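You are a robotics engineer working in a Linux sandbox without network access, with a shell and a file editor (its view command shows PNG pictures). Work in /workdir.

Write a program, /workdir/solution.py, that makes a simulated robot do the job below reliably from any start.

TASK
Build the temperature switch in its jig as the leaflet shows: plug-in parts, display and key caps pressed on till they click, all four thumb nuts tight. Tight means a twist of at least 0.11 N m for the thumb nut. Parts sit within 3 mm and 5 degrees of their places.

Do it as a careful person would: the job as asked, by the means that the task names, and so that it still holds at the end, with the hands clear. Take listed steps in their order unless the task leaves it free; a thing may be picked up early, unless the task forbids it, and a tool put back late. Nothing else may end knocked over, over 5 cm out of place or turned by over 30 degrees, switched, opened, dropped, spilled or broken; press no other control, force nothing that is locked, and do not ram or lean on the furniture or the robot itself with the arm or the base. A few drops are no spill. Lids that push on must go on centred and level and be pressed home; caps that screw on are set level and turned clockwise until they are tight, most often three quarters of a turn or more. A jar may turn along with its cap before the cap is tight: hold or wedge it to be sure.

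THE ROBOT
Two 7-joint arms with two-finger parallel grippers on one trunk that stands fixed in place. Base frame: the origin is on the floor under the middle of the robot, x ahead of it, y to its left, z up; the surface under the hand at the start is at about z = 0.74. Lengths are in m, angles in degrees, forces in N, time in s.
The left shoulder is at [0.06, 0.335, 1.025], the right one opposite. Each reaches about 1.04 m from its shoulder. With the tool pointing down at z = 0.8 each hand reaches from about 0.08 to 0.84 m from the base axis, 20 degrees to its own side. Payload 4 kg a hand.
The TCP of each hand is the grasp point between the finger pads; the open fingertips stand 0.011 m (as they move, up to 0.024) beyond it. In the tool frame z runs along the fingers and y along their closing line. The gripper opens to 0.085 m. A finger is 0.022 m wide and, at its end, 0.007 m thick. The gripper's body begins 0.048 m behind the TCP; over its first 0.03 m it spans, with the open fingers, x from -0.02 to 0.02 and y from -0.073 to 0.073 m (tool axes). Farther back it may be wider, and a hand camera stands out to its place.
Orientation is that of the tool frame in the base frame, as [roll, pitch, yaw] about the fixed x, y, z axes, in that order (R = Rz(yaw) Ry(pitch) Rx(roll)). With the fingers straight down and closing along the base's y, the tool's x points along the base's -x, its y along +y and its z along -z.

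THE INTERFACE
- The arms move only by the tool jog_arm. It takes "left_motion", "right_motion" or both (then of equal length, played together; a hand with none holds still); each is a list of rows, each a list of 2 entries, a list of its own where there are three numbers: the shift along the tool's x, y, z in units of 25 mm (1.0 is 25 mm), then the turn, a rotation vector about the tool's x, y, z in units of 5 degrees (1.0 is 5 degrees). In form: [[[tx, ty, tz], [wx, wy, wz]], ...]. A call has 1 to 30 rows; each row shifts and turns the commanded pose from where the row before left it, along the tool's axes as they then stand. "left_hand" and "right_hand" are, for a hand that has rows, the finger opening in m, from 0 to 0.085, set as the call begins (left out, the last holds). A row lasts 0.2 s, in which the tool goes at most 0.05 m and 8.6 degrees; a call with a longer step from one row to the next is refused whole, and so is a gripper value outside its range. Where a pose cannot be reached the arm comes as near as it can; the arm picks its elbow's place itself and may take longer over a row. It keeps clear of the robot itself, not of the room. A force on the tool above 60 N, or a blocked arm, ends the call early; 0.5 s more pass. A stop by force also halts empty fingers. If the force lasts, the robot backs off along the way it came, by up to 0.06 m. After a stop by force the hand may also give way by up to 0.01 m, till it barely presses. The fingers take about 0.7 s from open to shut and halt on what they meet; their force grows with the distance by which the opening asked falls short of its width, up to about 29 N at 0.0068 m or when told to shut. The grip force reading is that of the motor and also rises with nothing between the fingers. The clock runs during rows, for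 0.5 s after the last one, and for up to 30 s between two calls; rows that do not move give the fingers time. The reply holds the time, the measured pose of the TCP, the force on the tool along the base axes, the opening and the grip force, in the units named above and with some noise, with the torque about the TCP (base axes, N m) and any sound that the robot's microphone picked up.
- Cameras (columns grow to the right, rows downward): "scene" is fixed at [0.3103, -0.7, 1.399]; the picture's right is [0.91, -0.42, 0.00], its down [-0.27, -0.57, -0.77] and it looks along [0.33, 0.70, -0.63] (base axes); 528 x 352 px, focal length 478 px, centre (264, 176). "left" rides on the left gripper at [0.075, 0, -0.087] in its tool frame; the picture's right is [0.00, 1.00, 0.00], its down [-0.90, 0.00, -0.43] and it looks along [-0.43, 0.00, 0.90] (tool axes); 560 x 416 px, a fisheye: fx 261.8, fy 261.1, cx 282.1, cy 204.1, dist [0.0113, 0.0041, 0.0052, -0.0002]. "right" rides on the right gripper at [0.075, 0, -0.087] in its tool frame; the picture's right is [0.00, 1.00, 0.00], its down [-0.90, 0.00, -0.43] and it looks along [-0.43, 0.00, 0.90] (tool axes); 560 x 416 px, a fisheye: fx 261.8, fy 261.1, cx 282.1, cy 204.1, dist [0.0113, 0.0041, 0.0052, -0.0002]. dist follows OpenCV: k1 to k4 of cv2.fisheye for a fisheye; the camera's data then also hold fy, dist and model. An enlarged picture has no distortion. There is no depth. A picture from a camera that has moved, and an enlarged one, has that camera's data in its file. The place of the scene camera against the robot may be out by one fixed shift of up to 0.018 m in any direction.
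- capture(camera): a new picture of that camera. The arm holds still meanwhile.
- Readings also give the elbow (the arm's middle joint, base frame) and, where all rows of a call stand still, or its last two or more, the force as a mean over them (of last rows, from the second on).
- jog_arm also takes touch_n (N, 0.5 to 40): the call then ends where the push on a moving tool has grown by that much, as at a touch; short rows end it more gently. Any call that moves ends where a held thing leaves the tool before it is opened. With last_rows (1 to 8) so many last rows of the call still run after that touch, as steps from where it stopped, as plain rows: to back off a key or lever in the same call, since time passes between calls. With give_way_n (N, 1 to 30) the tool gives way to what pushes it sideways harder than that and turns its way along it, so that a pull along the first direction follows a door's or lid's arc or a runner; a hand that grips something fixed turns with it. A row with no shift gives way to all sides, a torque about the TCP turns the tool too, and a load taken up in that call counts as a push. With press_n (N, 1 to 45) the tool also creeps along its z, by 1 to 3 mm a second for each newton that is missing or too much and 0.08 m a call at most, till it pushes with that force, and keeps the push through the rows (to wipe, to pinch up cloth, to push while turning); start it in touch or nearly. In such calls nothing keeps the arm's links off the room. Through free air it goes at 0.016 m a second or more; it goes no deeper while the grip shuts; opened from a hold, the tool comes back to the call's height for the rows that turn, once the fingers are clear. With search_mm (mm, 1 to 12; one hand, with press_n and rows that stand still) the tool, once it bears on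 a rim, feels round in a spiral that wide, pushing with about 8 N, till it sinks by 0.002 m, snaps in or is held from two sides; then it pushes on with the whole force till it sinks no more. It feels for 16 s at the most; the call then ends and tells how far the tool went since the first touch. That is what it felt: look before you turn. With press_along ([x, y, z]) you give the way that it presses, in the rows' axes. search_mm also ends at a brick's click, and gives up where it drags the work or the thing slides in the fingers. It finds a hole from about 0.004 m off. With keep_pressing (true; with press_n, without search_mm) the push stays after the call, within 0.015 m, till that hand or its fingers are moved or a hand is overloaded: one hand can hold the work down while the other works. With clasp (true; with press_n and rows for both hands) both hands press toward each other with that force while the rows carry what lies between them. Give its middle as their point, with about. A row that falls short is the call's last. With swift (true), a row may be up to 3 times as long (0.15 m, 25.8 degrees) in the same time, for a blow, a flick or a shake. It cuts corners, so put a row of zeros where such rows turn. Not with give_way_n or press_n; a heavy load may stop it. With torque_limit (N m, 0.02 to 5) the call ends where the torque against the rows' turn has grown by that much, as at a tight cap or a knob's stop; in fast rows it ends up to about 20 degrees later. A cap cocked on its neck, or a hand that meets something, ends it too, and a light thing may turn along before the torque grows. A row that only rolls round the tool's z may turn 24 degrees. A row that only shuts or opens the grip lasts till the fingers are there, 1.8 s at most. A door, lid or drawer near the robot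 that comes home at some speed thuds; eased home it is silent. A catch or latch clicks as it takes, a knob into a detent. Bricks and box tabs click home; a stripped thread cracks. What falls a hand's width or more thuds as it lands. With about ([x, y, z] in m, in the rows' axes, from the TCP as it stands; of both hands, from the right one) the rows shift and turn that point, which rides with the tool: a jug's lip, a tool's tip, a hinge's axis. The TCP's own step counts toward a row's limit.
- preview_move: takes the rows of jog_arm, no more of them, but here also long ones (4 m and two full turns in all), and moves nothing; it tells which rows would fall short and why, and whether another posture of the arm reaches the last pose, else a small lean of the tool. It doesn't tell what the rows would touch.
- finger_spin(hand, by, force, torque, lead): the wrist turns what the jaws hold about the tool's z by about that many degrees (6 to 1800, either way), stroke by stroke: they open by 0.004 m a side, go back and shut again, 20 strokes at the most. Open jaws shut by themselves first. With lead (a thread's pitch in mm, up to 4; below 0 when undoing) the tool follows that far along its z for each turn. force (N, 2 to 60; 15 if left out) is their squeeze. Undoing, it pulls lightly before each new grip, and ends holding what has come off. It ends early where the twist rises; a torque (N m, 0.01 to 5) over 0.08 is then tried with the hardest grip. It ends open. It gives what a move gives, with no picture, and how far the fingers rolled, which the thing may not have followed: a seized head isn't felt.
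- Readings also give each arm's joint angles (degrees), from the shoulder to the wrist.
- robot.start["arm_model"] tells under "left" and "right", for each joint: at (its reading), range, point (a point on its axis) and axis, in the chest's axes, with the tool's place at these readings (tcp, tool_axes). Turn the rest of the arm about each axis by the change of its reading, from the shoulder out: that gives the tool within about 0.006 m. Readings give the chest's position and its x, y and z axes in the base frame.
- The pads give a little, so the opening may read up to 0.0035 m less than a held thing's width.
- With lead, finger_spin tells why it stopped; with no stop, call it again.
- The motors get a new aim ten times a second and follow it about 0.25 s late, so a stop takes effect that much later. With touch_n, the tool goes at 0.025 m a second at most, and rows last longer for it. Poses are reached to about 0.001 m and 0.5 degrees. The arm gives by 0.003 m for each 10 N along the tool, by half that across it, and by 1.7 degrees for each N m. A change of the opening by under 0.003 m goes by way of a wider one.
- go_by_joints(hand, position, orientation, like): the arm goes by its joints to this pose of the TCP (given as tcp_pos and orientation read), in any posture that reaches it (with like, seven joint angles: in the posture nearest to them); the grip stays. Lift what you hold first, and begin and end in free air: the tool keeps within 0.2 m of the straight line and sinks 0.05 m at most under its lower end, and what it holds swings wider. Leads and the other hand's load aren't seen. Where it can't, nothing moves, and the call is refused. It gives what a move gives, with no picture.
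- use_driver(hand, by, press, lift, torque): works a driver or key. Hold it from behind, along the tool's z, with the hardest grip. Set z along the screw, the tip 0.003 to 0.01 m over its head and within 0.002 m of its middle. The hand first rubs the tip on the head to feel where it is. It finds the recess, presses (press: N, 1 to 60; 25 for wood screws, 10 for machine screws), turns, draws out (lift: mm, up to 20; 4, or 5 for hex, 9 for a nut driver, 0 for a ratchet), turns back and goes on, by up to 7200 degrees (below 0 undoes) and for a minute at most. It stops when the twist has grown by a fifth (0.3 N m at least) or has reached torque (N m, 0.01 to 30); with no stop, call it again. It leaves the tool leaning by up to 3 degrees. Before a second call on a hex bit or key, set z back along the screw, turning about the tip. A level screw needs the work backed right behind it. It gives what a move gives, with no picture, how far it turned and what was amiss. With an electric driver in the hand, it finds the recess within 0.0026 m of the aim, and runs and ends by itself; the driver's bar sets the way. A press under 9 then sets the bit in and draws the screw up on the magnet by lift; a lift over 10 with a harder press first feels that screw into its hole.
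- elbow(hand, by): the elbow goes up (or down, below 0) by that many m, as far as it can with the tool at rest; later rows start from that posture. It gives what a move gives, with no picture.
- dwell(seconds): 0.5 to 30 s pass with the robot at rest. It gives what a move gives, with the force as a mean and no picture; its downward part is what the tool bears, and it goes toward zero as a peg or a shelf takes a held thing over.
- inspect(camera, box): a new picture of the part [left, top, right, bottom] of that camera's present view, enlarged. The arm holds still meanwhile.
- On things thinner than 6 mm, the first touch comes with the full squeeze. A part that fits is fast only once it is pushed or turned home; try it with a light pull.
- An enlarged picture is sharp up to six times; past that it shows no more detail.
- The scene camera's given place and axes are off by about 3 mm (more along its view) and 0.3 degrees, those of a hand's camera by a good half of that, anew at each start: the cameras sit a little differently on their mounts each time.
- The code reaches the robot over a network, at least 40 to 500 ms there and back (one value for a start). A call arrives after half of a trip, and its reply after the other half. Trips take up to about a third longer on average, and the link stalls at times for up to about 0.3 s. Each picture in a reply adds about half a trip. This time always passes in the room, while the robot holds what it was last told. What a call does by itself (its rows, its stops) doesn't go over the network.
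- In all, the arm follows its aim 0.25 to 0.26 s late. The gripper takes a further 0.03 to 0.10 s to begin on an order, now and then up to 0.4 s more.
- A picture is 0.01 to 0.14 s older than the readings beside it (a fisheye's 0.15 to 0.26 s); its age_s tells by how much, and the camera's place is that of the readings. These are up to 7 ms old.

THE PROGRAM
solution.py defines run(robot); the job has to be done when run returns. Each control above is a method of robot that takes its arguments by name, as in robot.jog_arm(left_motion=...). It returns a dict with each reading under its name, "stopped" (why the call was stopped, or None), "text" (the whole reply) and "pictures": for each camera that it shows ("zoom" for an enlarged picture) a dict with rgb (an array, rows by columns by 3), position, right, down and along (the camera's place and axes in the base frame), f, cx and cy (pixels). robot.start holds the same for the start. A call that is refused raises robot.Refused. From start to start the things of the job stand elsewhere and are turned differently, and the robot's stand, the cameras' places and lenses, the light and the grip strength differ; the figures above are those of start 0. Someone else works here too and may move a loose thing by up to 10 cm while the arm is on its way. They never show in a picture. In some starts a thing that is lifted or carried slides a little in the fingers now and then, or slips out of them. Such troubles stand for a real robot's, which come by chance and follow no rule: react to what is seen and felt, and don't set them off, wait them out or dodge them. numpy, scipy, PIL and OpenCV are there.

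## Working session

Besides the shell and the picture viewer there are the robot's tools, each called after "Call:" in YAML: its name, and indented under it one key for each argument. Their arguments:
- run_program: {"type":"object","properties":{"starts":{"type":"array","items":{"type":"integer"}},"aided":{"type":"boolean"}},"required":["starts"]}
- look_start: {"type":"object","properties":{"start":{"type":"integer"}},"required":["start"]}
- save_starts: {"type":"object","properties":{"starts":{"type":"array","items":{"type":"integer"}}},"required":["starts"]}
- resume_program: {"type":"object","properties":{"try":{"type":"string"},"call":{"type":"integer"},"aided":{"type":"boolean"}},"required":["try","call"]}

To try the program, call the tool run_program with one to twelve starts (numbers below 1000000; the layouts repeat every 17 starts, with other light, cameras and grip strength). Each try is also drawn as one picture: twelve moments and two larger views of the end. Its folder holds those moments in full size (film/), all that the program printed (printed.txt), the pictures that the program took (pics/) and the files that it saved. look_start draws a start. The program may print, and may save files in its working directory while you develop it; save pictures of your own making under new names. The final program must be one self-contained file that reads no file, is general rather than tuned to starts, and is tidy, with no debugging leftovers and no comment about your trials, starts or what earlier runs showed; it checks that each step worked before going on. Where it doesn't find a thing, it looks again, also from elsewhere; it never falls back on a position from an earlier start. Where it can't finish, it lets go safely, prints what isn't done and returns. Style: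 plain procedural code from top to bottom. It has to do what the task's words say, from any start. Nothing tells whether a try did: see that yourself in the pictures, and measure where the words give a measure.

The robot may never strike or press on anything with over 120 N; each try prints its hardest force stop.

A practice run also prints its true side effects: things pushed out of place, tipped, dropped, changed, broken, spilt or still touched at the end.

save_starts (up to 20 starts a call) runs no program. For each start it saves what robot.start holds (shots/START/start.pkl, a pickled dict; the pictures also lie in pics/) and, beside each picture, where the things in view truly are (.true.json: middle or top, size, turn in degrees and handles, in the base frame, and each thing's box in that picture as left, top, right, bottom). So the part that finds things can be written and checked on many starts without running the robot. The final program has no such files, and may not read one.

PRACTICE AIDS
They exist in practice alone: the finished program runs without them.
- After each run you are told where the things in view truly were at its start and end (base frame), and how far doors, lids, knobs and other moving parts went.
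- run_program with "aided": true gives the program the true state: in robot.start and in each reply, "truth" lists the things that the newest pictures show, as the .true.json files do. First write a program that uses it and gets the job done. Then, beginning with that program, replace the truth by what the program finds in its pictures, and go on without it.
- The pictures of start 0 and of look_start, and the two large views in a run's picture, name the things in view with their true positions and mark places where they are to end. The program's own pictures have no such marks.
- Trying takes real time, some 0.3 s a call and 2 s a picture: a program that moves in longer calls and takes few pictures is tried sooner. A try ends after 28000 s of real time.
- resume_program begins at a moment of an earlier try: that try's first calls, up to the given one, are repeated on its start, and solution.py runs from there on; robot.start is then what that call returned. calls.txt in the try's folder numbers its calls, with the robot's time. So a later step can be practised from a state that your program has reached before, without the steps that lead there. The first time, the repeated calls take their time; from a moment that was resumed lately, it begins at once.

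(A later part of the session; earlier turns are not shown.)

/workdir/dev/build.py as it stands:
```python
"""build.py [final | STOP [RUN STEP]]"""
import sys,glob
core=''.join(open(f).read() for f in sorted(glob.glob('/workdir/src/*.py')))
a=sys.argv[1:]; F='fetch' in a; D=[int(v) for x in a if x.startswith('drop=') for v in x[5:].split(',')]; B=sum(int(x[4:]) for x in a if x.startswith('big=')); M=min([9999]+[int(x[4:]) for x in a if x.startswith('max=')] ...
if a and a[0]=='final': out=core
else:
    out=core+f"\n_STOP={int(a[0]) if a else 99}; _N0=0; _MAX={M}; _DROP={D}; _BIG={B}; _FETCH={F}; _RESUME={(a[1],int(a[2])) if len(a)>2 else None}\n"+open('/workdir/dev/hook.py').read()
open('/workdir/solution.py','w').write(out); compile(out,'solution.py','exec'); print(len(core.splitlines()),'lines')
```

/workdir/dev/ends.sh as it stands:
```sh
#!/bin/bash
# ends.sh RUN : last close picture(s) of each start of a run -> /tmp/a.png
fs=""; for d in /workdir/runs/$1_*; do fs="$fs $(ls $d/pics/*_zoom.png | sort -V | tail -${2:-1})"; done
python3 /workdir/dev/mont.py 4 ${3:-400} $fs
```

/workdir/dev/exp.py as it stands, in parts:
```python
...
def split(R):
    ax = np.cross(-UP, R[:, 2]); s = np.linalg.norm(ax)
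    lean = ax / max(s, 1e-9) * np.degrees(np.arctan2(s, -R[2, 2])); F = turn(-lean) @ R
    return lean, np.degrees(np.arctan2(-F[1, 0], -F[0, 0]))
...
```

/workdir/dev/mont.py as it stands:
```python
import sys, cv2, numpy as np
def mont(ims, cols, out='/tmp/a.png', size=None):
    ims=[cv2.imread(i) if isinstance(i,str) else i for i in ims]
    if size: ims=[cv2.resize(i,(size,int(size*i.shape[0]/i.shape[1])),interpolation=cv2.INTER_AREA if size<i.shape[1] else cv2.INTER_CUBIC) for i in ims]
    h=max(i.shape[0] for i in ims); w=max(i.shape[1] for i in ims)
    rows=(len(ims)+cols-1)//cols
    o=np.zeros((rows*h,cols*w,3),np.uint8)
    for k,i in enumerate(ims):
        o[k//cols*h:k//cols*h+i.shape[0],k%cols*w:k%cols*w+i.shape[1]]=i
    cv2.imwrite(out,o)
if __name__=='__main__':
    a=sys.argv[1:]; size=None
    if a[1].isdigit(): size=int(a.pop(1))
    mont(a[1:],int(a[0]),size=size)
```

View /tmp/b.png

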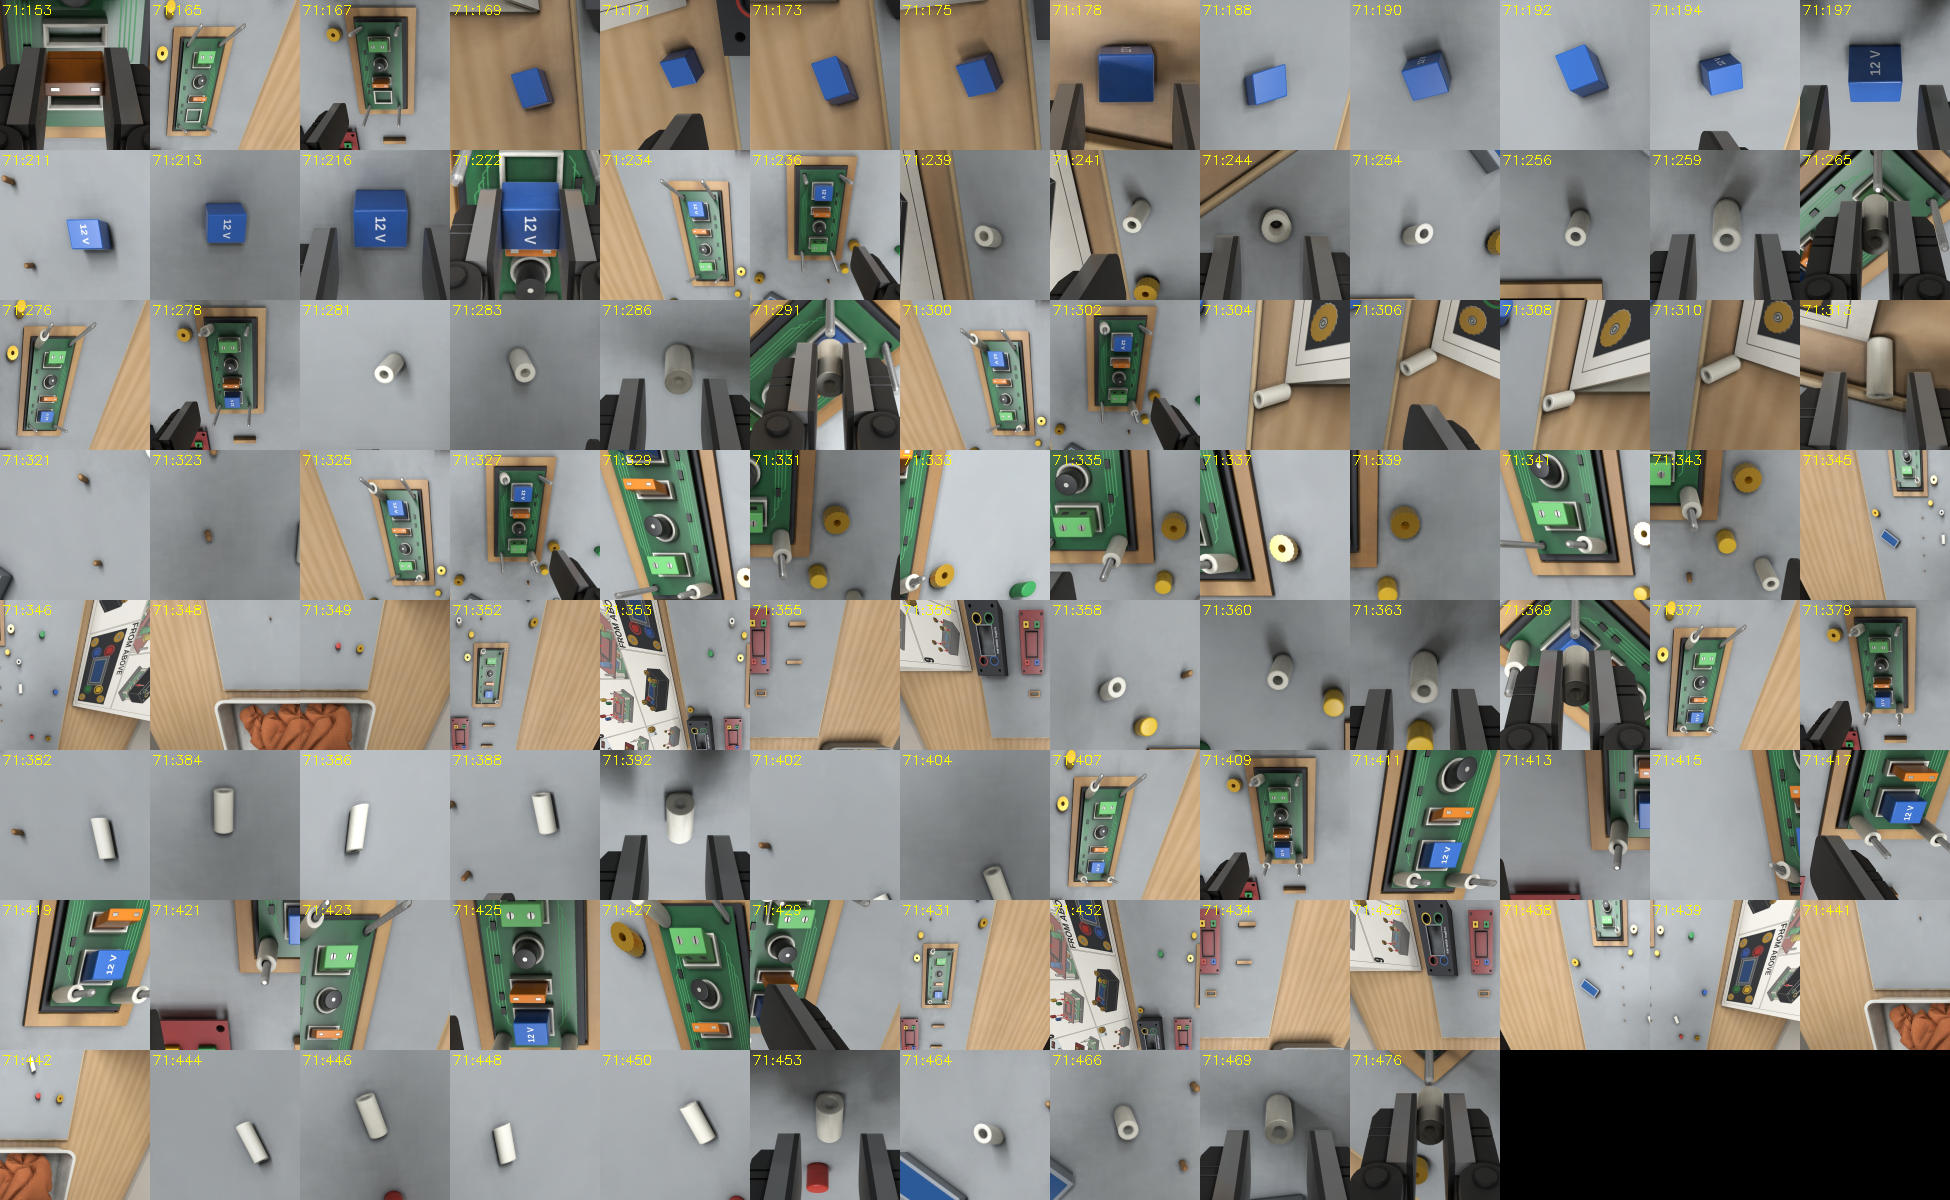

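View /tmp/a.png

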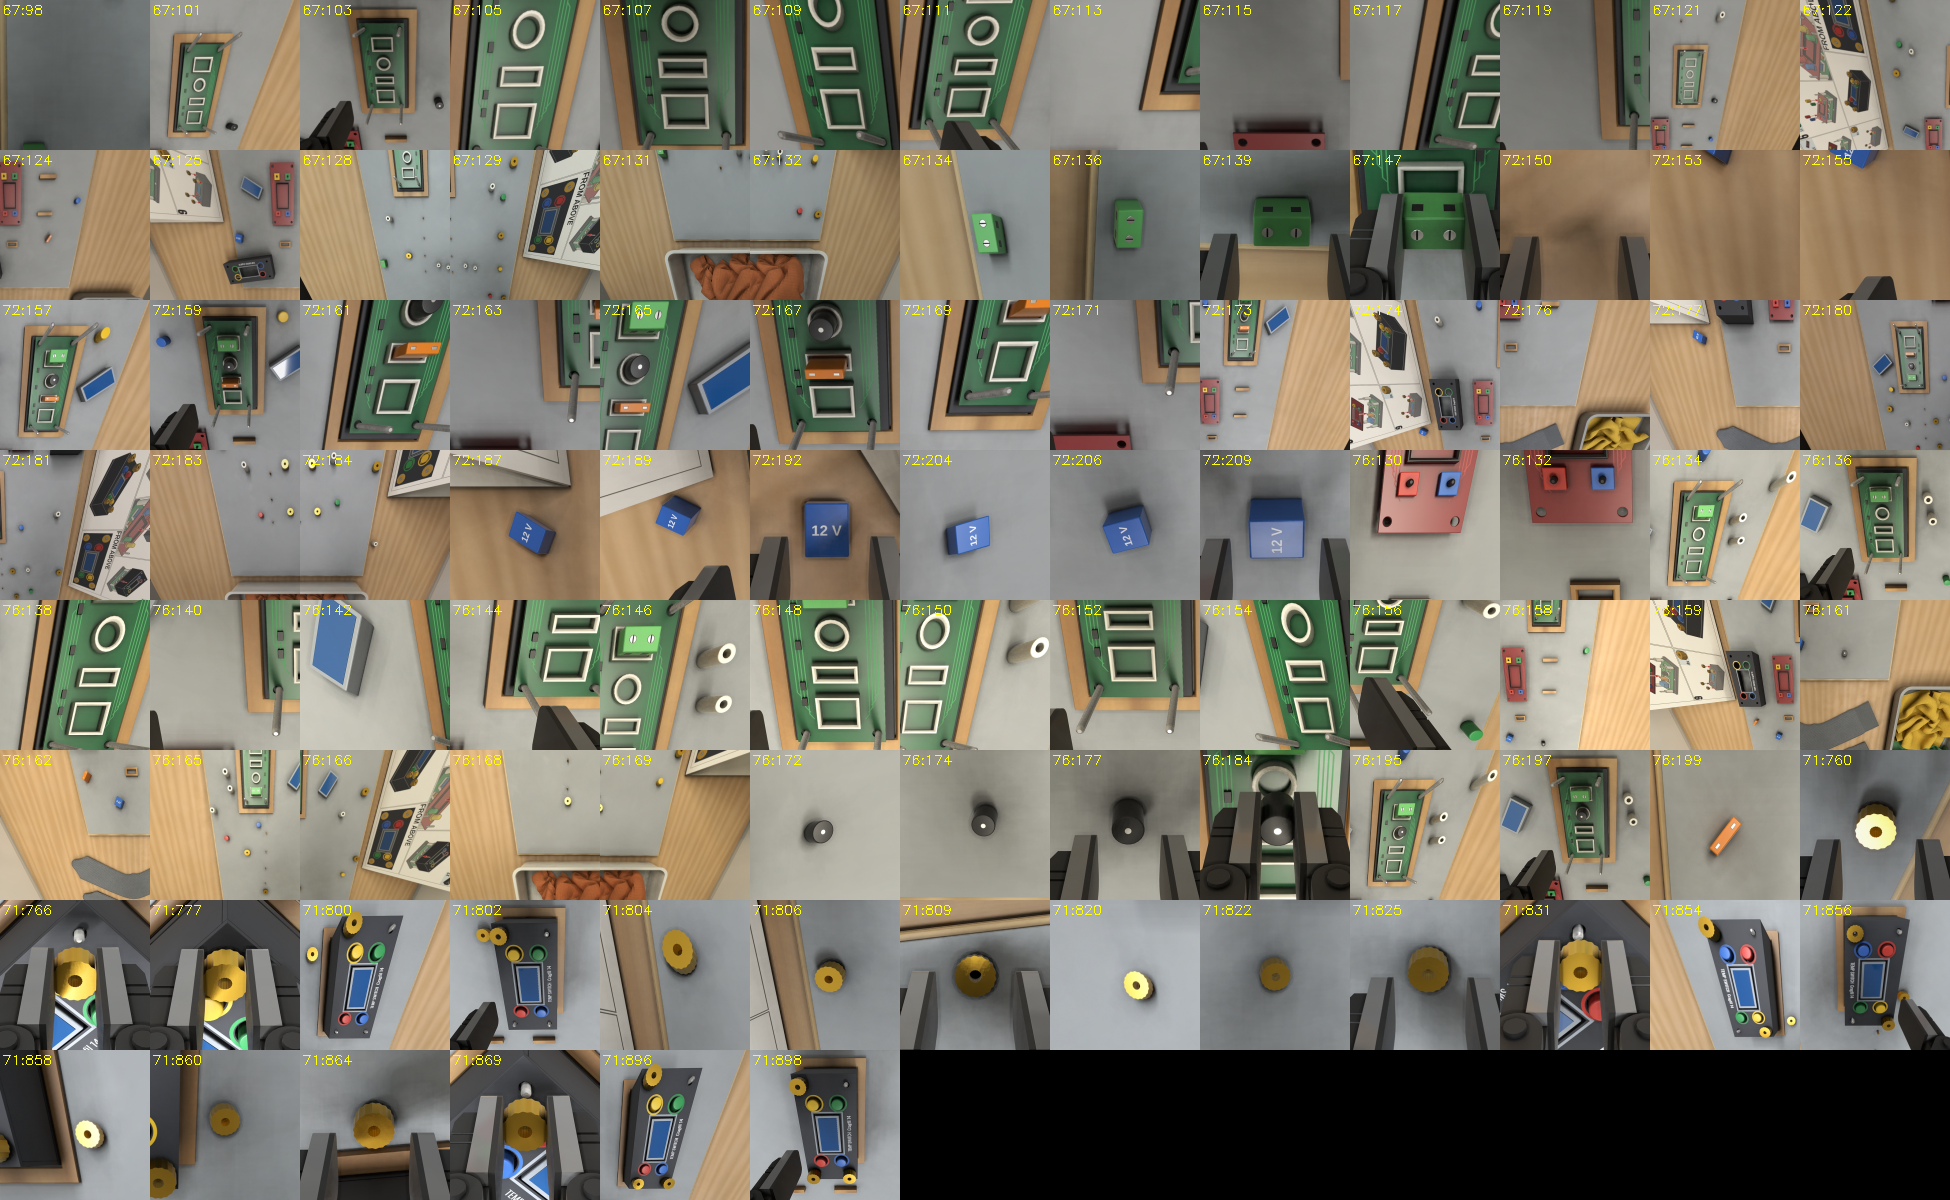

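```bash
cd /workdir; cp -r src dev/src_040; python3 dev/build.py final; cp solution.py dev/final_040.py; diff dev/final_037.py solution.py
```

```text
1513 lines
572a573
> MOUNT_PLAY = (3, 3, 3, 0.4, 0.4, 0.4)
578c579
<     spread = np.hstack([freedom] + [(3, 3, 3, 0.4, 0.4, 0.4)] * len(hands))
---
>     spread = np.hstack([freedom] + [MOUNT_PLAY] * len(hands))
590c591
<     start, x = pose, np.zeros(len(spread))
---
>     start, x = pose, np.hstack([np.zeros(6)] + [np.hstack([S.mount[h][:3, 3], rotation_of(S.mount[h])]) / MOUNT_PLAY for h in hands])
1013a1015,1028
> def calibrated(views, pose):
>     """The jig's pose, fitted together with the cameras' mounts. Each mount starts from the guess that leads to the best match."""
>     part, mounts = MODELS['jig'], {}
>     for hand in SIDE:
>         own, results = [view for view in views if view.hand == hand], []
>         for guess in product((0, -4, 4), repeat=3):
>             S.mount = dict.fromkeys(SIDE, shift(guess))
>             found = fit(part, own, search(part, own, [pose], 12)[0][1], FLAT, (4, 3, 2, 1.2, 0.8, 0.5, 0.4, 0.3), calibrate=True)
>             results.append((share_seen(part, own, found), found, S.mount[hand]))
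>         _, pose, mounts[hand] = max(results, key=lambda result: result[0])
>     S.mount = mounts
>     return fit(part, views, pose, FLAT, (1.2, 0.8, 0.5, 0.4, 0.3), calibrate=True)
> 
> 
1032c1047
<     S.jig = S.hosts['studs'] = fit(MODELS['jig'], views, upright, FLAT, (5, 4, 3, 2, 1.2, 0.8, 0.5, 0.4, 0.3), calibrate=True)
---
>     S.jig = S.hosts['studs'] = calibrated(views, upright)
1336c1351,1353
<     """Lowers the held part into its place and presses it home. Tells whether it was heard or felt to go in."""
---
>     """Lowers the held part into its place and presses it home. Tells whether it was heard or felt to go in.
> 
>     A pillar that is well down its stud slides home by itself, and pulling it off again could lift the base."""
1337a1355
>     slack = 0.2 if step.rests else 2 if part.large else 8
1346c1364
<         return S.clicked if step.clicks else holding(hand) and height() < step.rests + (0.2 if step.rests else 1)
---
>         return S.clicked if step.clicks else holding(hand) and height() < step.rests + slack
```

Call:
run_program:
  starts: [78,79,80,81,82,83,84,85,86,87,88,89]
  aided: false

```text
start 78: the program ran to its end; ended at 2137 s after 674 calls; force stops 0; side effects: none; picture: runs/040_start78/film.png
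truly, at the start (base frame, m): power board middle [0.58, 0.08, 0.763], turned -90.0 degrees; board pillar middle [0.706, -0.311, 0.762], turned 65.0 degrees; board pillar middle [0.647, -0.126, 0.762], turned -32.0 degrees; board pillar middle [0.547, 0.0, 0.762], turned -18.0 degrees; board pillar middle [0.616, -0.4, 0.762], turned 119.0 degrees; display board middle [0.664, 0.08, 0.765], turned -90.0 degrees; case cover middle [0.755, 0.08, 0.771], turned -90.0 degrees; plug-in relay middle [0.662, 0.276, 0.759], turned 141.0 degrees; blade fuse middle [0.51, 0.107, 0.76], turned -135.0 degrees; buzzer middle [0.683, 0.19, 0.758], turned -177.0 degrees; output connector middle [0.517, -0.013, 0.759], turned 97.0 degrees; display module middle [0.765, -0.249, 0.757], turned 33.0 degrees; key cap middle [0.667, -0.063, 0.757], turned 160.0 degrees; key cap middle [0.569, -0.29, 0.757], turned 165.0 degrees; key cap middle [0.575, -0.26, 0.757], turned 153.0 degrees; key cap middle [0.504, -0.23, 0.757], turned -5.0 degrees
truly, at the end (base frame, m): power board middle [0.589, -0.079, 0.765], turned -89.0 degrees; board pillar middle [0.61, -0.027, 0.775], turned 84.0 degrees; board pillar middle [0.611, -0.131, 0.775], turned -97.0 degrees; board pillar middle [0.569, -0.027, 0.775], turned 6.0 degrees; board pillar middle [0.57, -0.131, 0.775], turned 148.0 degrees; display board middle [0.589, -0.079, 0.79], turned -90.0 degrees; case cover middle [0.59, -0.079, 0.777], turned -90.0 degrees; plug-in relay middle [0.589, -0.044, 0.772], turned -89.0 degrees; blade fuse middle [0.589, -0.068, 0.773], turned -90.0 degrees; buzzer middle [0.59, -0.09, 0.771], turned 87.0 degrees; output connector middle [0.59, -0.114, 0.772], turned 90.0 degrees; display module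 middle [0.589, -0.079, 0.793], turned -90.0 degrees; key cap middle [0.601, -0.045, 0.797], turned 149.0 degrees; key cap middle [0.578, -0.045, 0.797], turned 95.0 degrees; key cap middle [0.601, -0.113, 0.797], turned 73.0 degrees; key cap middle [0.578, -0.113, 0.797], turned -15.0 degrees
The temperature switch is built.

start 79: the program ran to its end; ended at 2825 s after 858 calls; force stops 0; side effects: none; picture: runs/040_start79/film.png
truly, at the start (base frame, m): power board middle [0.58, 0.23, 0.763], turned -90.0 degrees; board pillar middle [0.769, -0.128, 0.762], turned 91.0 degrees; board pillar middle [0.743, -0.125, 0.762], turned 24.0 degrees; board pillar middle [0.656, -0.07, 0.762], turned -72.0 degrees; board pillar middle [0.693, -0.26, 0.762], turned -176.0 degrees; display board middle [0.664, 0.23, 0.765], turned -90.0 degrees; case cover middle [0.755, 0.23, 0.771], turned -90.0 degrees; plug-in relay middle [0.712, 0.319, 0.759], turned -48.0 degrees; blade fuse middle [0.731, 0.054, 0.76], turned -105.0 degrees; buzzer middle [0.651, 0.107, 0.758], turned -84.0 degrees; output connector middle [0.666, 0.148, 0.759], turned 0.0 degrees; display module middle [0.846, 0.389, 0.746], turned 61.0 degrees; key cap middle [0.602, -0.031, 0.757], turned -166.0 degrees; key cap middle [0.784, -0.202, 0.757], turned -131.0 degrees; key cap middle [0.567, -0.119, 0.757], turned -133.0 degrees; key cap middle [0.772, 0.146, 0.757], turned -121.0 degrees
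truly, at the end (base frame, m): power board middle [0.59, 0.07, 0.765], turned -90.0 degrees; board pillar middle [0.569, 0.122, 0.775], turned -159.0 degrees; board pillar middle [0.611, 0.019, 0.775], turned -165.0 degrees; board pillar middle [0.57, 0.018, 0.775], turned -63.0 degrees; board pillar middle [0.61, 0.122, 0.775], turned -58.0 degrees; display board middle [0.59, 0.07, 0.79], turned -89.0 degrees; case cover middle [0.59, 0.07, 0.777], turned -90.0 degrees; plug-in relay middle [0.59, 0.105, 0.772], turned -90.0 degrees; buzzer middle [0.59, 0.059, 0.771], turned -148.0 degrees; output connector middle [0.59, 0.035, 0.772], turned -90.0 degrees; display module middle [0.59, 0.07, 0.793], turned -89.0 degrees; key cap middle [0.601, 0.104, 0.797], turned 108.0 degrees; key cap middle [0.578, 0.104, 0.797], turned 163.0 degrees; key cap middle [0.602, 0.036, 0.797], turned 148.0 degrees; key cap middle [0.579, 0.036, 0.797], turned -27.0 degrees; thumb nut middle [0.569, 0.122, 0.803], turned 47.0 degrees
The temperature switch is built.

start 80: the program ran to its end; ended at 2179 s after 734 calls; force stops 0; side effects: none; picture: runs/040_start80/film.png
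truly, at the start (base frame, m): power board middle [0.58, 0.23, 0.763], turned -90.0 degrees; board pillar middle [0.692, -0.26, 0.762], turned -178.0 degrees; board pillar middle [0.526, -0.011, 0.762], turned 23.0 degrees; board pillar middle [0.668, 0.033, 0.762], turned -137.0 degrees; board pillar middle [0.524, 0.041, 0.762], turned 41.0 degrees; display board middle [0.664, 0.23, 0.765], turned -90.0 degrees; case cover middle [0.672, 0.419, 0.771], turned -170.0 degrees; plug-in relay middle [0.524, 0.091, 0.759], turned -29.0 degrees; blade fuse middle [0.769, 0.16, 0.76], turned -22.0 degrees; buzzer middle [0.529, 0.216, 0.758], turned 118.0 degrees; output connector middle [0.489, 0.219, 0.759], turned -122.0 degrees; display module middle [0.636, -0.1, 0.757], turned -84.0 degrees; key cap middle [0.771, -0.218, 0.757], turned 4.0 degrees; key cap middle [0.782, -0.111, 0.757], turned -138.0 degrees; key cap middle [0.744, -0.109, 0.757], turned 65.0 degrees; key cap middle [0.743, -0.182, 0.757], turned 30.0 degrees
truly, at the end (base frame, m): power board middle [0.591, 0.072, 0.765], turned -89.0 degrees; board pillar middle [0.571, 0.019, 0.775], turned -152.0 degrees; board pillar middle [0.61, 0.123, 0.775], turned 132.0 degrees; board pillar middle [0.611, 0.02, 0.775], turned -151.0 degrees; board pillar middle [0.569, 0.123, 0.775], turned 47.0 degrees; display board middle [0.591, 0.071, 0.79], turned -89.0 degrees; case cover middle [0.591, 0.071, 0.777], turned -90.0 degrees; plug-in relay middle [0.59, 0.107, 0.772], turned -89.0 degrees; blade fuse middle [0.59, 0.083, 0.773], turned 90.0 degrees; buzzer middle [0.591, 0.061, 0.771], turned 65.0 degrees; output connector middle [0.591, 0.037, 0.772], turned -89.0 degrees; display module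 middle [0.591, 0.071, 0.793], turned -89.0 degrees; key cap middle [0.602, 0.105, 0.797], turned 17.0 degrees; key cap middle [0.579, 0.105, 0.797], turned 167.0 degrees; key cap middle [0.603, 0.037, 0.797], turned 4.0 degrees; key cap middle [0.58, 0.037, 0.797], turned 63.0 degrees
The temperature switch is built.

start 81: the program ran to its end; ended at 2401 s after 802 calls; force stops 0; side effects: none; picture: runs/040_start81/film.png
truly, at the start (base frame, m): power board middle [0.58, 0.18, 0.763], turned -90.0 degrees; board pillar middle [0.651, -0.32, 0.762], turned 114.0 degrees; board pillar middle [0.576, -0.077, 0.762], turned -114.0 degrees; board pillar middle [0.651, -0.011, 0.762], turned 99.0 degrees; board pillar middle [0.715, -0.115, 0.762], turned -171.0 degrees; display board middle [0.664, 0.18, 0.765], turned -90.0 degrees; case cover middle [0.755, 0.18, 0.771], turned -90.0 degrees; plug-in relay middle [0.51, 0.136, 0.759], turned -174.0 degrees; blade fuse middle [0.816, 0.254, 0.749], turned 31.0 degrees; buzzer middle [0.588, 0.38, 0.758], turned -45.0 degrees; output connector middle [0.74, 0.345, 0.759], turned -119.0 degrees; display module middle [0.561, -0.123, 0.757], turned 3.0 degrees; key cap middle [0.738, 0.07, 0.757], turned 90.0 degrees; key cap middle [0.732, -0.186, 0.757], turned 58.0 degrees; key cap middle [0.673, -0.179, 0.757], turned -155.0 degrees; key cap middle [0.688, -0.003, 0.757], turned 133.0 degrees
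truly, at the end (base frame, m): power board middle [0.59, 0.02, 0.765], turned -89.0 degrees; board pillar middle [0.57, -0.032, 0.775], turned 165.0 degrees; board pillar middle [0.568, 0.072, 0.775], turned -22.0 degrees; board pillar middle [0.611, -0.031, 0.775], turned 98.0 degrees; board pillar middle [0.609, 0.072, 0.775], turned -157.0 degrees; display board middle [0.589, 0.02, 0.79], turned -89.0 degrees; case cover middle [0.589, 0.021, 0.777], turned -90.0 degrees; plug-in relay middle [0.589, 0.055, 0.772], turned -89.0 degrees; blade fuse middle [0.589, 0.031, 0.773], turned 91.0 degrees; buzzer middle [0.59, 0.009, 0.771], turned -113.0 degrees; output connector middle [0.59, -0.015, 0.772], turned 91.0 degrees; display module middle [0.589, 0.02, 0.793], turned 91.0 degrees; key cap middle [0.6, 0.054, 0.797], turned -172.0 degrees; key cap middle [0.577, 0.054, 0.797], turned 5.0 degrees; key cap middle [0.601, -0.014, 0.797], turned 146.0 degrees; key cap middle [0.578, -0.014, 0.797], turned -140.0 degrees
The temperature switch is built.

start 82: the program ran to its end; ended at 2454 s after 797 calls; force stops 0; side effects: none; picture: runs/040_start82/film.png
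truly, at the start (base frame, m): power board middle [0.58, 0.23, 0.763], turned -90.0 degrees; board pillar middle [0.531, -0.006, 0.762], turned -144.0 degrees; board pillar middle [0.716, -0.044, 0.762], turned -84.0 degrees; board pillar middle [0.766, -0.224, 0.762], turned -86.0 degrees; board pillar middle [0.573, -0.239, 0.762], turned -137.0 degrees; display board middle [0.664, 0.23, 0.765], turned -90.0 degrees; case cover middle [0.755, 0.23, 0.771], turned -90.0 degrees; plug-in relay middle [0.705, 0.354, 0.759], turned 173.0 degrees; blade fuse middle [0.712, 0.118, 0.76], turned -69.0 degrees; buzzer middle [0.661, 0.1, 0.758], turned 159.0 degrees; output connector middle [0.692, 0.401, 0.759], turned -114.0 degrees; display module middle [0.49, 0.255, 0.757], turned 144.0 degrees; key cap middle [0.504, 0.132, 0.757], turned 93.0 degrees; key cap middle [0.657, 0.133, 0.757], turned 153.0 degrees; key cap middle [0.753, 0.01, 0.757], turned -99.0 degrees; key cap middle [0.591, -0.033, 0.757], turned 97.0 degrees
truly, at the end (base frame, m): power board middle [0.589, 0.07, 0.765], turned -89.0 degrees; board pillar middle [0.611, 0.019, 0.775], turned -106.0 degrees; board pillar middle [0.568, 0.122, 0.775], turned -56.0 degrees; board pillar middle [0.57, 0.018, 0.775], turned -82.0 degrees; board pillar middle [0.609, 0.122, 0.775], turned -24.0 degrees; display board middle [0.59, 0.07, 0.79], turned -89.0 degrees; case cover middle [0.589, 0.07, 0.777], turned -89.0 degrees; plug-in relay middle [0.589, 0.105, 0.772], turned -89.0 degrees; blade fuse middle [0.589, 0.081, 0.773], turned -89.0 degrees; buzzer middle [0.589, 0.059, 0.771], turned 109.0 degrees; output connector middle [0.59, 0.035, 0.772], turned 90.0 degrees; display module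 middle [0.59, 0.07, 0.793], turned 91.0 degrees; key cap middle [0.6, 0.104, 0.797], turned -176.0 degrees; key cap middle [0.577, 0.104, 0.797], turned 144.0 degrees; key cap middle [0.602, 0.036, 0.797], turned 53.0 degrees; key cap middle [0.579, 0.036, 0.797], turned -165.0 degrees
The temperature switch is built.

start 83: the program ran to its end; ended at 2605 s after 854 calls; force stops 0; side effects: none; picture: runs/040_start83/film.png
truly, at the start (base frame, m): power board middle [0.58, 0.23, 0.763], turned -90.0 degrees; board pillar middle [0.5, 0.084, 0.762], turned 166.0 degrees; board pillar middle [0.751, 0.041, 0.762], turned 125.0 degrees; board pillar middle [0.598, -0.233, 0.762], turned 105.0 degrees; board pillar middle [0.63, -0.219, 0.762], turned -146.0 degrees; display board middle [0.664, 0.23, 0.765], turned -90.0 degrees; case cover middle [0.677, 0.412, 0.771], turned -22.0 degrees; plug-in relay middle [0.731, 0.244, 0.759], turned -113.0 degrees; blade fuse middle [0.779, 0.269, 0.76], turned -55.0 degrees; buzzer middle [0.704, 0.123, 0.758], turned 39.0 degrees; output connector middle [0.778, 0.095, 0.759], turned -140.0 degrees; display module middle [0.49, -0.062, 0.757], turned 103.0 degrees; key cap middle [0.786, -0.076, 0.757], turned 168.0 degrees; key cap middle [0.644, -0.256, 0.757], turned -82.0 degrees; key cap middle [0.732, 0.077, 0.757], turned 117.0 degrees; thumb nut middle [0.535, -0.139, 0.756], turned -133.0 degrees
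truly, at the end (base frame, m): power board middle [0.59, 0.071, 0.765], turned -89.0 degrees; board pillar middle [0.57, 0.018, 0.775], turned 88.0 degrees; board pillar middle [0.611, 0.019, 0.775], turned -133.0 degrees; board pillar middle [0.609, 0.123, 0.775], turned -145.0 degrees; board pillar middle [0.568, 0.122, 0.775], turned -66.0 degrees; display board middle [0.59, 0.071, 0.79], turned -89.0 degrees; case cover middle [0.59, 0.071, 0.777], turned -90.0 degrees; plug-in relay middle [0.589, 0.106, 0.772], turned -89.0 degrees; blade fuse middle [0.59, 0.082, 0.773], turned -89.0 degrees; buzzer middle [0.59, 0.06, 0.771], turned -17.0 degrees; display module middle [0.59, 0.071, 0.793], turned 91.0 degrees; key cap middle [0.601, 0.105, 0.797], turned 28.0 degrees; key cap middle [0.578, 0.105, 0.797], turned 110.0 degrees; key cap middle [0.602, 0.037, 0.797], turned -137.0 degrees; key cap middle [0.579, 0.037, 0.797], turned 90.0 degrees; thumb nut middle [0.61, 0.123, 0.803], turned -53.0 degrees
The temperature switch is built.

start 84: the program ran to its end; ended at 3024 s after 833 calls; force stops 0; side effects: none; picture: runs/040_start84/film.png
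truly, at the start (base frame, m): power board middle [0.58, 0.23, 0.763], turned -90.0 degrees; board pillar middle [0.711, 0.012, 0.762], turned -81.0 degrees; board pillar middle [0.535, -0.048, 0.762], turned -134.0 degrees; board pillar middle [0.654, -0.16, 0.762], turned 14.0 degrees; board pillar middle [0.681, -0.166, 0.762], turned 130.0 degrees; display board middle [0.664, 0.23, 0.765], turned -90.0 degrees; case cover middle [0.756, 0.399, 0.771], turned 8.0 degrees; plug-in relay middle [0.779, 0.318, 0.759], turned -16.0 degrees; blade fuse middle [0.566, 0.32, 0.76], turned 149.0 degrees; buzzer middle [0.516, 0.122, 0.758], turned 118.0 degrees; output connector middle [0.718, 0.257, 0.759], turned -99.0 degrees; display module middle [0.733, 0.214, 0.757], turned 151.0 degrees; key cap middle [0.734, -0.262, 0.757], turned 58.0 degrees; key cap middle [0.507, 0.239, 0.757], turned -14.0 degrees; key cap middle [0.754, -0.172, 0.757], turned 162.0 degrees; key cap middle [0.74, -0.004, 0.757], turned 168.0 degrees
truly, at the end (base frame, m): power board middle [0.59, 0.07, 0.765], turned -89.0 degrees; board pillar middle [0.569, 0.122, 0.775], turned -49.0 degrees; board pillar middle [0.61, 0.123, 0.775], turned 138.0 degrees; board pillar middle [0.57, 0.018, 0.775], turned 138.0 degrees; display board middle [0.591, 0.071, 0.79], turned -89.0 degrees; case cover middle [0.591, 0.071, 0.777], turned -90.0 degrees; plug-in relay middle [0.59, 0.105, 0.772], turned -88.0 degrees; blade fuse middle [0.59, 0.081, 0.773], turned 91.0 degrees; buzzer middle [0.59, 0.059, 0.771], turned 83.0 degrees; output connector middle [0.591, 0.035, 0.772], turned -89.0 degrees; display module middle [0.591, 0.071, 0.793], turned 91.0 degrees; key cap middle [0.602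, 0.105, 0.797], turned 64.0 degrees; key cap middle [0.579, 0.105, 0.797], turned -2.0 degrees; key cap middle [0.602, 0.037, 0.797], turned 147.0 degrees; key cap middle [0.579, 0.037, 0.797], turned 129.0 degrees; thumb nut middle [0.57, 0.019, 0.803], turned 2.0 degrees
The temperature switch is built.

start 85: the program ran to its end; ended at 2406 s after 787 calls; force stops 0; side effects: none; picture: runs/040_start85/film.png
truly, at the start (base frame, m): power board middle [0.58, 0.13, 0.763], turned -90.0 degrees; board pillar middle [0.523, -0.226, 0.762], turned 101.0 degrees; board pillar middle [0.531, -0.199, 0.762], turned -62.0 degrees; board pillar middle [0.537, -0.078, 0.762], turned -109.0 degrees; board pillar middle [0.576, -0.347, 0.762], turned 176.0 degrees; display board middle [0.664, 0.13, 0.765], turned -90.0 degrees; case cover middle [0.839, 0.287, 0.76], turned -89.0 degrees; plug-in relay middle [0.459, 0.11, 0.748], turned -15.0 degrees; blade fuse middle [0.7, 0.311, 0.76], turned -140.0 degrees; buzzer middle [0.656, 0.307, 0.758], turned 50.0 degrees; output connector middle [0.762, 0.012, 0.759], turned -133.0 degrees; display module middle [0.673, -0.056, 0.757], turned -148.0 degrees; key cap middle [0.763, -0.313, 0.757], turned 161.0 degrees; key cap middle [0.514, 0.13, 0.757], turned 160.0 degrees; key cap middle [0.809, -0.359, 0.746], turned -108.0 degrees; key cap middle [0.651, -0.234, 0.757], turned -139.0 degrees
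truly, at the end (base frame, m): power board middle [0.59, -0.03, 0.765], turned -89.0 degrees; board pillar middle [0.609, 0.022, 0.775], turned 101.0 degrees; board pillar middle [0.569, 0.022, 0.775], turned 23.0 degrees; board pillar middle [0.611, -0.081, 0.775], turned -157.0 degrees; board pillar middle [0.57, -0.081, 0.775], turned -168.0 degrees; display board middle [0.59, -0.03, 0.79], turned -89.0 degrees; case cover middle [0.59, -0.029, 0.777], turned -89.0 degrees; plug-in relay middle [0.589, 0.005, 0.772], turned -90.0 degrees; blade fuse middle [0.59, -0.019, 0.773], turned 90.0 degrees; buzzer middle [0.59, -0.041, 0.771], turned -23.0 degrees; output connector middle [0.59, -0.065, 0.772], turned -89.0 degrees; display module middle [0.59, -0.03, 0.793], turned -89.0 degrees; key cap middle [0.601, 0.004, 0.797], turned -176.0 degrees; key cap middle [0.578, 0.004, 0.797], turned -179.0 degrees; key cap middle [0.602, -0.064, 0.797], turned -130.0 degrees; key cap middle [0.579, -0.064, 0.797], turned -138.0 degrees
The temperature switch is built.

start 86: the program ran to its end; ended at 2536 s after 791 calls; force stops 0; side effects: none; picture: runs/040_start86/film.png
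truly, at the start (base frame, m): power board middle [0.58, 0.23, 0.763], turned -90.0 degrees; board pillar middle [0.486, -0.032, 0.762], turned 159.0 degrees; board pillar middle [0.765, 0.074, 0.762], turned -21.0 degrees; board pillar middle [0.593, -0.194, 0.762], turned 88.0 degrees; board pillar middle [0.591, -0.225, 0.762], turned -176.0 degrees; display board middle [0.664, 0.23, 0.765], turned -90.0 degrees; case cover middle [0.756, 0.353, 0.771], turned 15.0 degrees; plug-in relay middle [0.587, 0.419, 0.759], turned 97.0 degrees; blade fuse middle [0.727, 0.201, 0.76], turned 94.0 degrees; buzzer middle [0.667, -0.005, 0.758], turned -75.0 degrees; output connector middle [0.722, 0.127, 0.759], turned 77.0 degrees; display module middle [0.548, -0.047, 0.757], turned -114.0 degrees; key cap middle [0.516, 0.217, 0.757], turned 146.0 degrees; key cap middle [0.59, -0.139, 0.757], turned -13.0 degrees; key cap middle [0.716, -0.182, 0.757], turned 54.0 degrees; thumb nut middle [0.542, -0.115, 0.756], turned -78.0 degrees
truly, at the end (base frame, m): power board middle [0.589, 0.07, 0.765], turned -90.0 degrees; board pillar middle [0.61, 0.018, 0.775], turned 173.0 degrees; board pillar middle [0.569, 0.122, 0.775], turned -26.0 degrees; board pillar middle [0.57, 0.018, 0.775], turned 102.0 degrees; board pillar middle [0.609, 0.122, 0.775], turned -34.0 degrees; display board middle [0.589, 0.07, 0.79], turned -90.0 degrees; case cover middle [0.589, 0.07, 0.777], turned -90.0 degrees; plug-in relay middle [0.589, 0.105, 0.772], turned -90.0 degrees; blade fuse middle [0.589, 0.081, 0.773], turned 90.0 degrees; buzzer middle [0.589, 0.059, 0.771], turned -110.0 degrees; output connector middle [0.589, 0.035, 0.772], turned 91.0 degrees; display module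 middle [0.589, 0.07, 0.793], turned -90.0 degrees; key cap middle [0.6, 0.104, 0.797], turned 165.0 degrees; key cap middle [0.577, 0.104, 0.797], turned 159.0 degrees; key cap middle [0.601, 0.036, 0.797], turned -74.0 degrees; key cap middle [0.578, 0.036, 0.797], turned 83.0 degrees
The temperature switch is built.

start 87: the program ran to its end; ended at 2387 s after 804 calls; force stops 0; side effects: none; picture: runs/040_start87/film.png
truly, at the start (base frame, m): power board middle [0.58, 0.23, 0.763], turned -90.0 degrees; board pillar middle [0.667, 0.137, 0.762], turned -146.0 degrees; board pillar middle [0.522, 0.108, 0.762], turned 21.0 degrees; board pillar middle [0.523, -0.095, 0.762], turned 63.0 degrees; board pillar middle [0.769, 0.124, 0.762], turned 54.0 degrees; display board middle [0.664, 0.23, 0.765], turned -90.0 degrees; case cover middle [0.842, 0.381, 0.76], turned -87.0 degrees; plug-in relay middle [0.505, 0.143, 0.759], turned -35.0 degrees; blade fuse middle [0.66, 0.382, 0.76], turned -74.0 degrees; buzzer middle [0.693, 0.014, 0.758], turned 124.0 degrees; output connector middle [0.755, 0.168, 0.759], turned 100.0 degrees; display module middle [0.703, -0.187, 0.757], turned -138.0 degrees; key cap middle [0.69, 0.064, 0.757], turned 140.0 degrees; key cap middle [0.77, 0.045, 0.757], turned 149.0 degrees; key cap middle [0.497, 0.005, 0.757], turned 12.0 degrees; key cap middle [0.716, -0.278, 0.757], turned 87.0 degrees
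truly, at the end (base frame, m): power board middle [0.59, 0.071, 0.765], turned -89.0 degrees; board pillar middle [0.569, 0.122, 0.775], turned -150.0 degrees; board pillar middle [0.61, 0.019, 0.775], turned 35.0 degrees; board pillar middle [0.57, 0.018, 0.775], turned 53.0 degrees; display board middle [0.59, 0.07, 0.79], turned -89.0 degrees; case cover middle [0.59, 0.071, 0.777], turned -90.0 degrees; plug-in relay middle [0.589, 0.106, 0.772], turned -89.0 degrees; blade fuse middle [0.59, 0.082, 0.773], turned -89.0 degrees; buzzer middle [0.59, 0.06, 0.771], turned 66.0 degrees; display module middle [0.59, 0.07, 0.793], turned -90.0 degrees; key cap middle [0.601, 0.104, 0.797], turned 68.0 degrees; key cap middle [0.578, 0.104, 0.797], turned 160.0 degrees; key cap middle [0.601, 0.036, 0.797], turned -73.0 degrees; key cap middle [0.578, 0.036, 0.797], turned 93.0 degrees; thumb nut middle [0.61, 0.123, 0.803], turned -87.0 degrees; thumb nut middle [0.611, 0.019, 0.803], turned 162.0 degrees
The temperature switch is built.

start 88: the program ran to its end; ended at 2587 s after 831 calls; force stops 0; side effects: none; picture: runs/040_start88/film.png
truly, at the start (base frame, m): power board middle [0.58, 0.23, 0.763], turned -90.0 degrees; board pillar middle [0.81, -0.147, 0.749], turned 106.0 degrees; board pillar middle [0.662, -0.036, 0.762], turned 129.0 degrees; board pillar middle [0.778, 0.09, 0.762], turned -118.0 degrees; board pillar middle [0.658, -0.25, 0.762], turned -135.0 degrees; display board middle [0.664, 0.23, 0.765], turned -90.0 degrees; case cover middle [0.755, 0.23, 0.771], turned -90.0 degrees; plug-in relay middle [0.827, 0.321, 0.748], turned 52.0 degrees; blade fuse middle [0.532, 0.08, 0.76], turned 142.0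 degrees; buzzer middle [0.488, 0.192, 0.758], turned 140.0 degrees; output connector middle [0.675, 0.359, 0.759], turned 175.0 degrees; display module middle [0.529, -0.094, 0.757], turned 140.0 degrees; key cap middle [0.707, -0.233, 0.757], turned 56.0 degrees; key cap middle [0.761, -0.102, 0.757], turned 0.0 degrees; key cap middle [0.636, -0.016, 0.757], turned 89.0 degrees; key cap middle [0.713, 0.017, 0.757], turned 77.0 degrees
truly, at the end (base frame, m): power board middle [0.591, 0.071, 0.765], turned -90.0 degrees; board pillar middle [0.57, 0.019, 0.775], turned 28.0 degrees; board pillar middle [0.611, 0.019, 0.775], turned -117.0 degrees; board pillar middle [0.571, 0.123, 0.775], turned 175.0 degrees; board pillar middle [0.611, 0.122, 0.775], turned 5.0 degrees; display board middle [0.591, 0.071, 0.79], turned -90.0 degrees; case cover middle [0.591, 0.071, 0.777], turned -91.0 degrees; plug-in relay middle [0.591, 0.106, 0.772], turned -90.0 degrees; blade fuse middle [0.591, 0.082, 0.773], turned 90.0 degrees; buzzer middle [0.591, 0.06, 0.771], turned 107.0 degrees; output connector middle [0.591, 0.036, 0.772], turned 90.0 degrees; display module middle [0.591, 0.071, 0.793], turned 90.0 degrees; key cap middle [0.602, 0.105, 0.797], turned 56.0 degrees; key cap middle [0.579, 0.105, 0.797], turned -20.0 degrees; key cap middle [0.602, 0.037, 0.797], turned 110.0 degrees; key cap middle [0.579, 0.037, 0.797], turned 168.0 degrees
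The temperature switch is built.

start 89: the program ran to its end; ended at 2716 s after 835 calls; force stops 0; side effects: none; picture: runs/040_start89/film.png
truly, at the start (base frame, m): power board middle [0.58, 0.13, 0.763], turned -90.0 degrees; board pillar middle [0.812, -0.336, 0.751], turned 160.0 degrees; board pillar middle [0.753, -0.039, 0.762], turned 96.0 degrees; board pillar middle [0.69, -0.172, 0.762], turned -120.0 degrees; board pillar middle [0.565, -0.184, 0.762], turned 171.0 degrees; display board middle [0.664, 0.13, 0.765], turned -90.0 degrees; case cover middle [0.755, 0.13, 0.771], turned -90.0 degrees; plug-in relay middle [0.847, 0.265, 0.748], turned -123.0 degrees; blade fuse middle [0.762, 0.268, 0.76], turned 77.0 degrees; buzzer middle [0.668, 0.255, 0.758], turned -13.0 degrees; output connector middle [0.667, 0.213, 0.759], turned -76.0 degrees; display module middle [0.52, -0.038, 0.757], turned -144.0 degrees; key cap middle [0.588, -0.269, 0.757], turned -168.0 degrees; key cap middle [0.669, -0.066, 0.757], turned -61.0 degrees; key cap middle [0.532, -0.093, 0.757], turned -60.0 degrees; key cap middle [0.705, -0.245, 0.757], turned 93.0 degrees
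truly, at the end (base frame, m): power board middle [0.589, -0.03, 0.765], turned -89.0 degrees; board pillar middle [0.569, -0.082, 0.775], turned -143.0 degrees; board pillar middle [0.609, 0.022, 0.775], turned -103.0 degrees; board pillar middle [0.61, -0.081, 0.775], turned 84.0 degrees; display board middle [0.589, -0.03, 0.79], turned -90.0 degrees; case cover middle [0.589, -0.03, 0.777], turned -90.0 degrees; plug-in relay middle [0.589, 0.005, 0.772], turned -90.0 degrees; blade fuse middle [0.589, -0.019, 0.773], turned 91.0 degrees; buzzer middle [0.589, -0.041, 0.771], turned -13.0 degrees; output connector middle [0.59, -0.065, 0.772], turned -89.0 degrees; display module middle [0.589, -0.03, 0.793], turned -89.0 degrees; key cap middle [0.6, 0.004, 0.797], turned -173.0 degrees; key cap middle [0.577, 0.004, 0.797], turned -130.0 degrees; key cap middle [0.6, -0.064, 0.797], turned 105.0 degrees; key cap middle [0.577, -0.064, 0.797], turned 97.0 degrees; thumb nut middle [0.569, -0.082, 0.803], turned 60.0 degrees
The temperature switch is built.
```

```bash
cd /workdir; cmp solution.py dev/final_040.py && echo same; python3 - <<'E'
import glob,os
for d in sorted(glob.glob('/workdir/runs/040_start*')):
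    L=[l.split() for l in open(d+'/calls.txt')]; last=0; long=[]
    for l in L:
        t=float(l[1])
        if t-last>15 and l[3]=='jog_arm': long.append((int(l[0]),round(t-last)))
        last=t
    over=[int(a[0]) for a,b in zip(L,L[1:]) if a[3]==b[3]=='inspect'][4::4]
    print(d[-2:],len(L),'spins',sum(l[3]=='finger_spin' for l in L),'looks',sum(l[3]=='inspect' for l in L),'joints',sum(l[3]=='go_by_joints' for l in L),'recharts',over,long)
E
bash dev/ends.sh 040 1 400
```

```text
same
78 674 spins 32 looks 157 joints 2 recharts [] [(41, 16), (484, 17), (555, 17), (586, 15), (630, 17)]
79 858 spins 32 looks 194 joints 0 recharts [106] [(41, 18), (97, 33), (101, 33), (105, 29), (520, 15), (607, 19), (694, 18), (735, 18)]
80 734 spins 32 looks 172 joints 0 recharts [] [(41, 16), (533, 17), (569, 17)]
81 802 spins 32 looks 215 joints 1 recharts [112, 297, 534] [(41, 16), (517, 16), (525, 16), (533, 16), (762, 17)]
82 797 spins 32 looks 185 joints 0 recharts [725] [(41, 15), (756, 17)]
83 854 spins 32 looks 216 joints 0 recharts [257, 581] [(41, 18), (240, 17), (248, 17), (256, 17), (498, 16), (563, 17), (571, 16), (580, 17), (688, 17)]
84 833 spins 32 looks 197 joints 0 recharts [122, 527] [(41, 17), (502, 33), (506, 33), (510, 33), (514, 33), (518, 33), (522, 33), (526, 33), (624, 18), (666, 18), (785, 18), (791, 18)]
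85 787 spins 31 looks 178 joints 0 recharts [508] [(40, 17), (171, 16), (499, 33), (503, 33), (507, 33), (609, 17), (654, 17), (697, 17), (739, 17)]
86 791 spins 32 looks 194 joints 0 recharts [529] [(41, 16), (477, 33), (481, 32), (485, 34), (504, 33), (508, 32), (520, 33), (524, 33), (528, 33), (745, 17)]
87 804 spins 32 looks 187 joints 1 recharts [571] [(557, 33), (561, 34), (566, 33), (570, 32), (623, 17)]
88 831 spins 32 looks 197 joints 0 recharts [221] [(41, 17), (160, 18), (179, 16), (216, 27), (220, 28), (698, 17)]
89 835 spins 32 looks 177 joints 0 recharts [] [(40, 15), (641, 18), (652, 18), (693, 17), (789, 18)]
```

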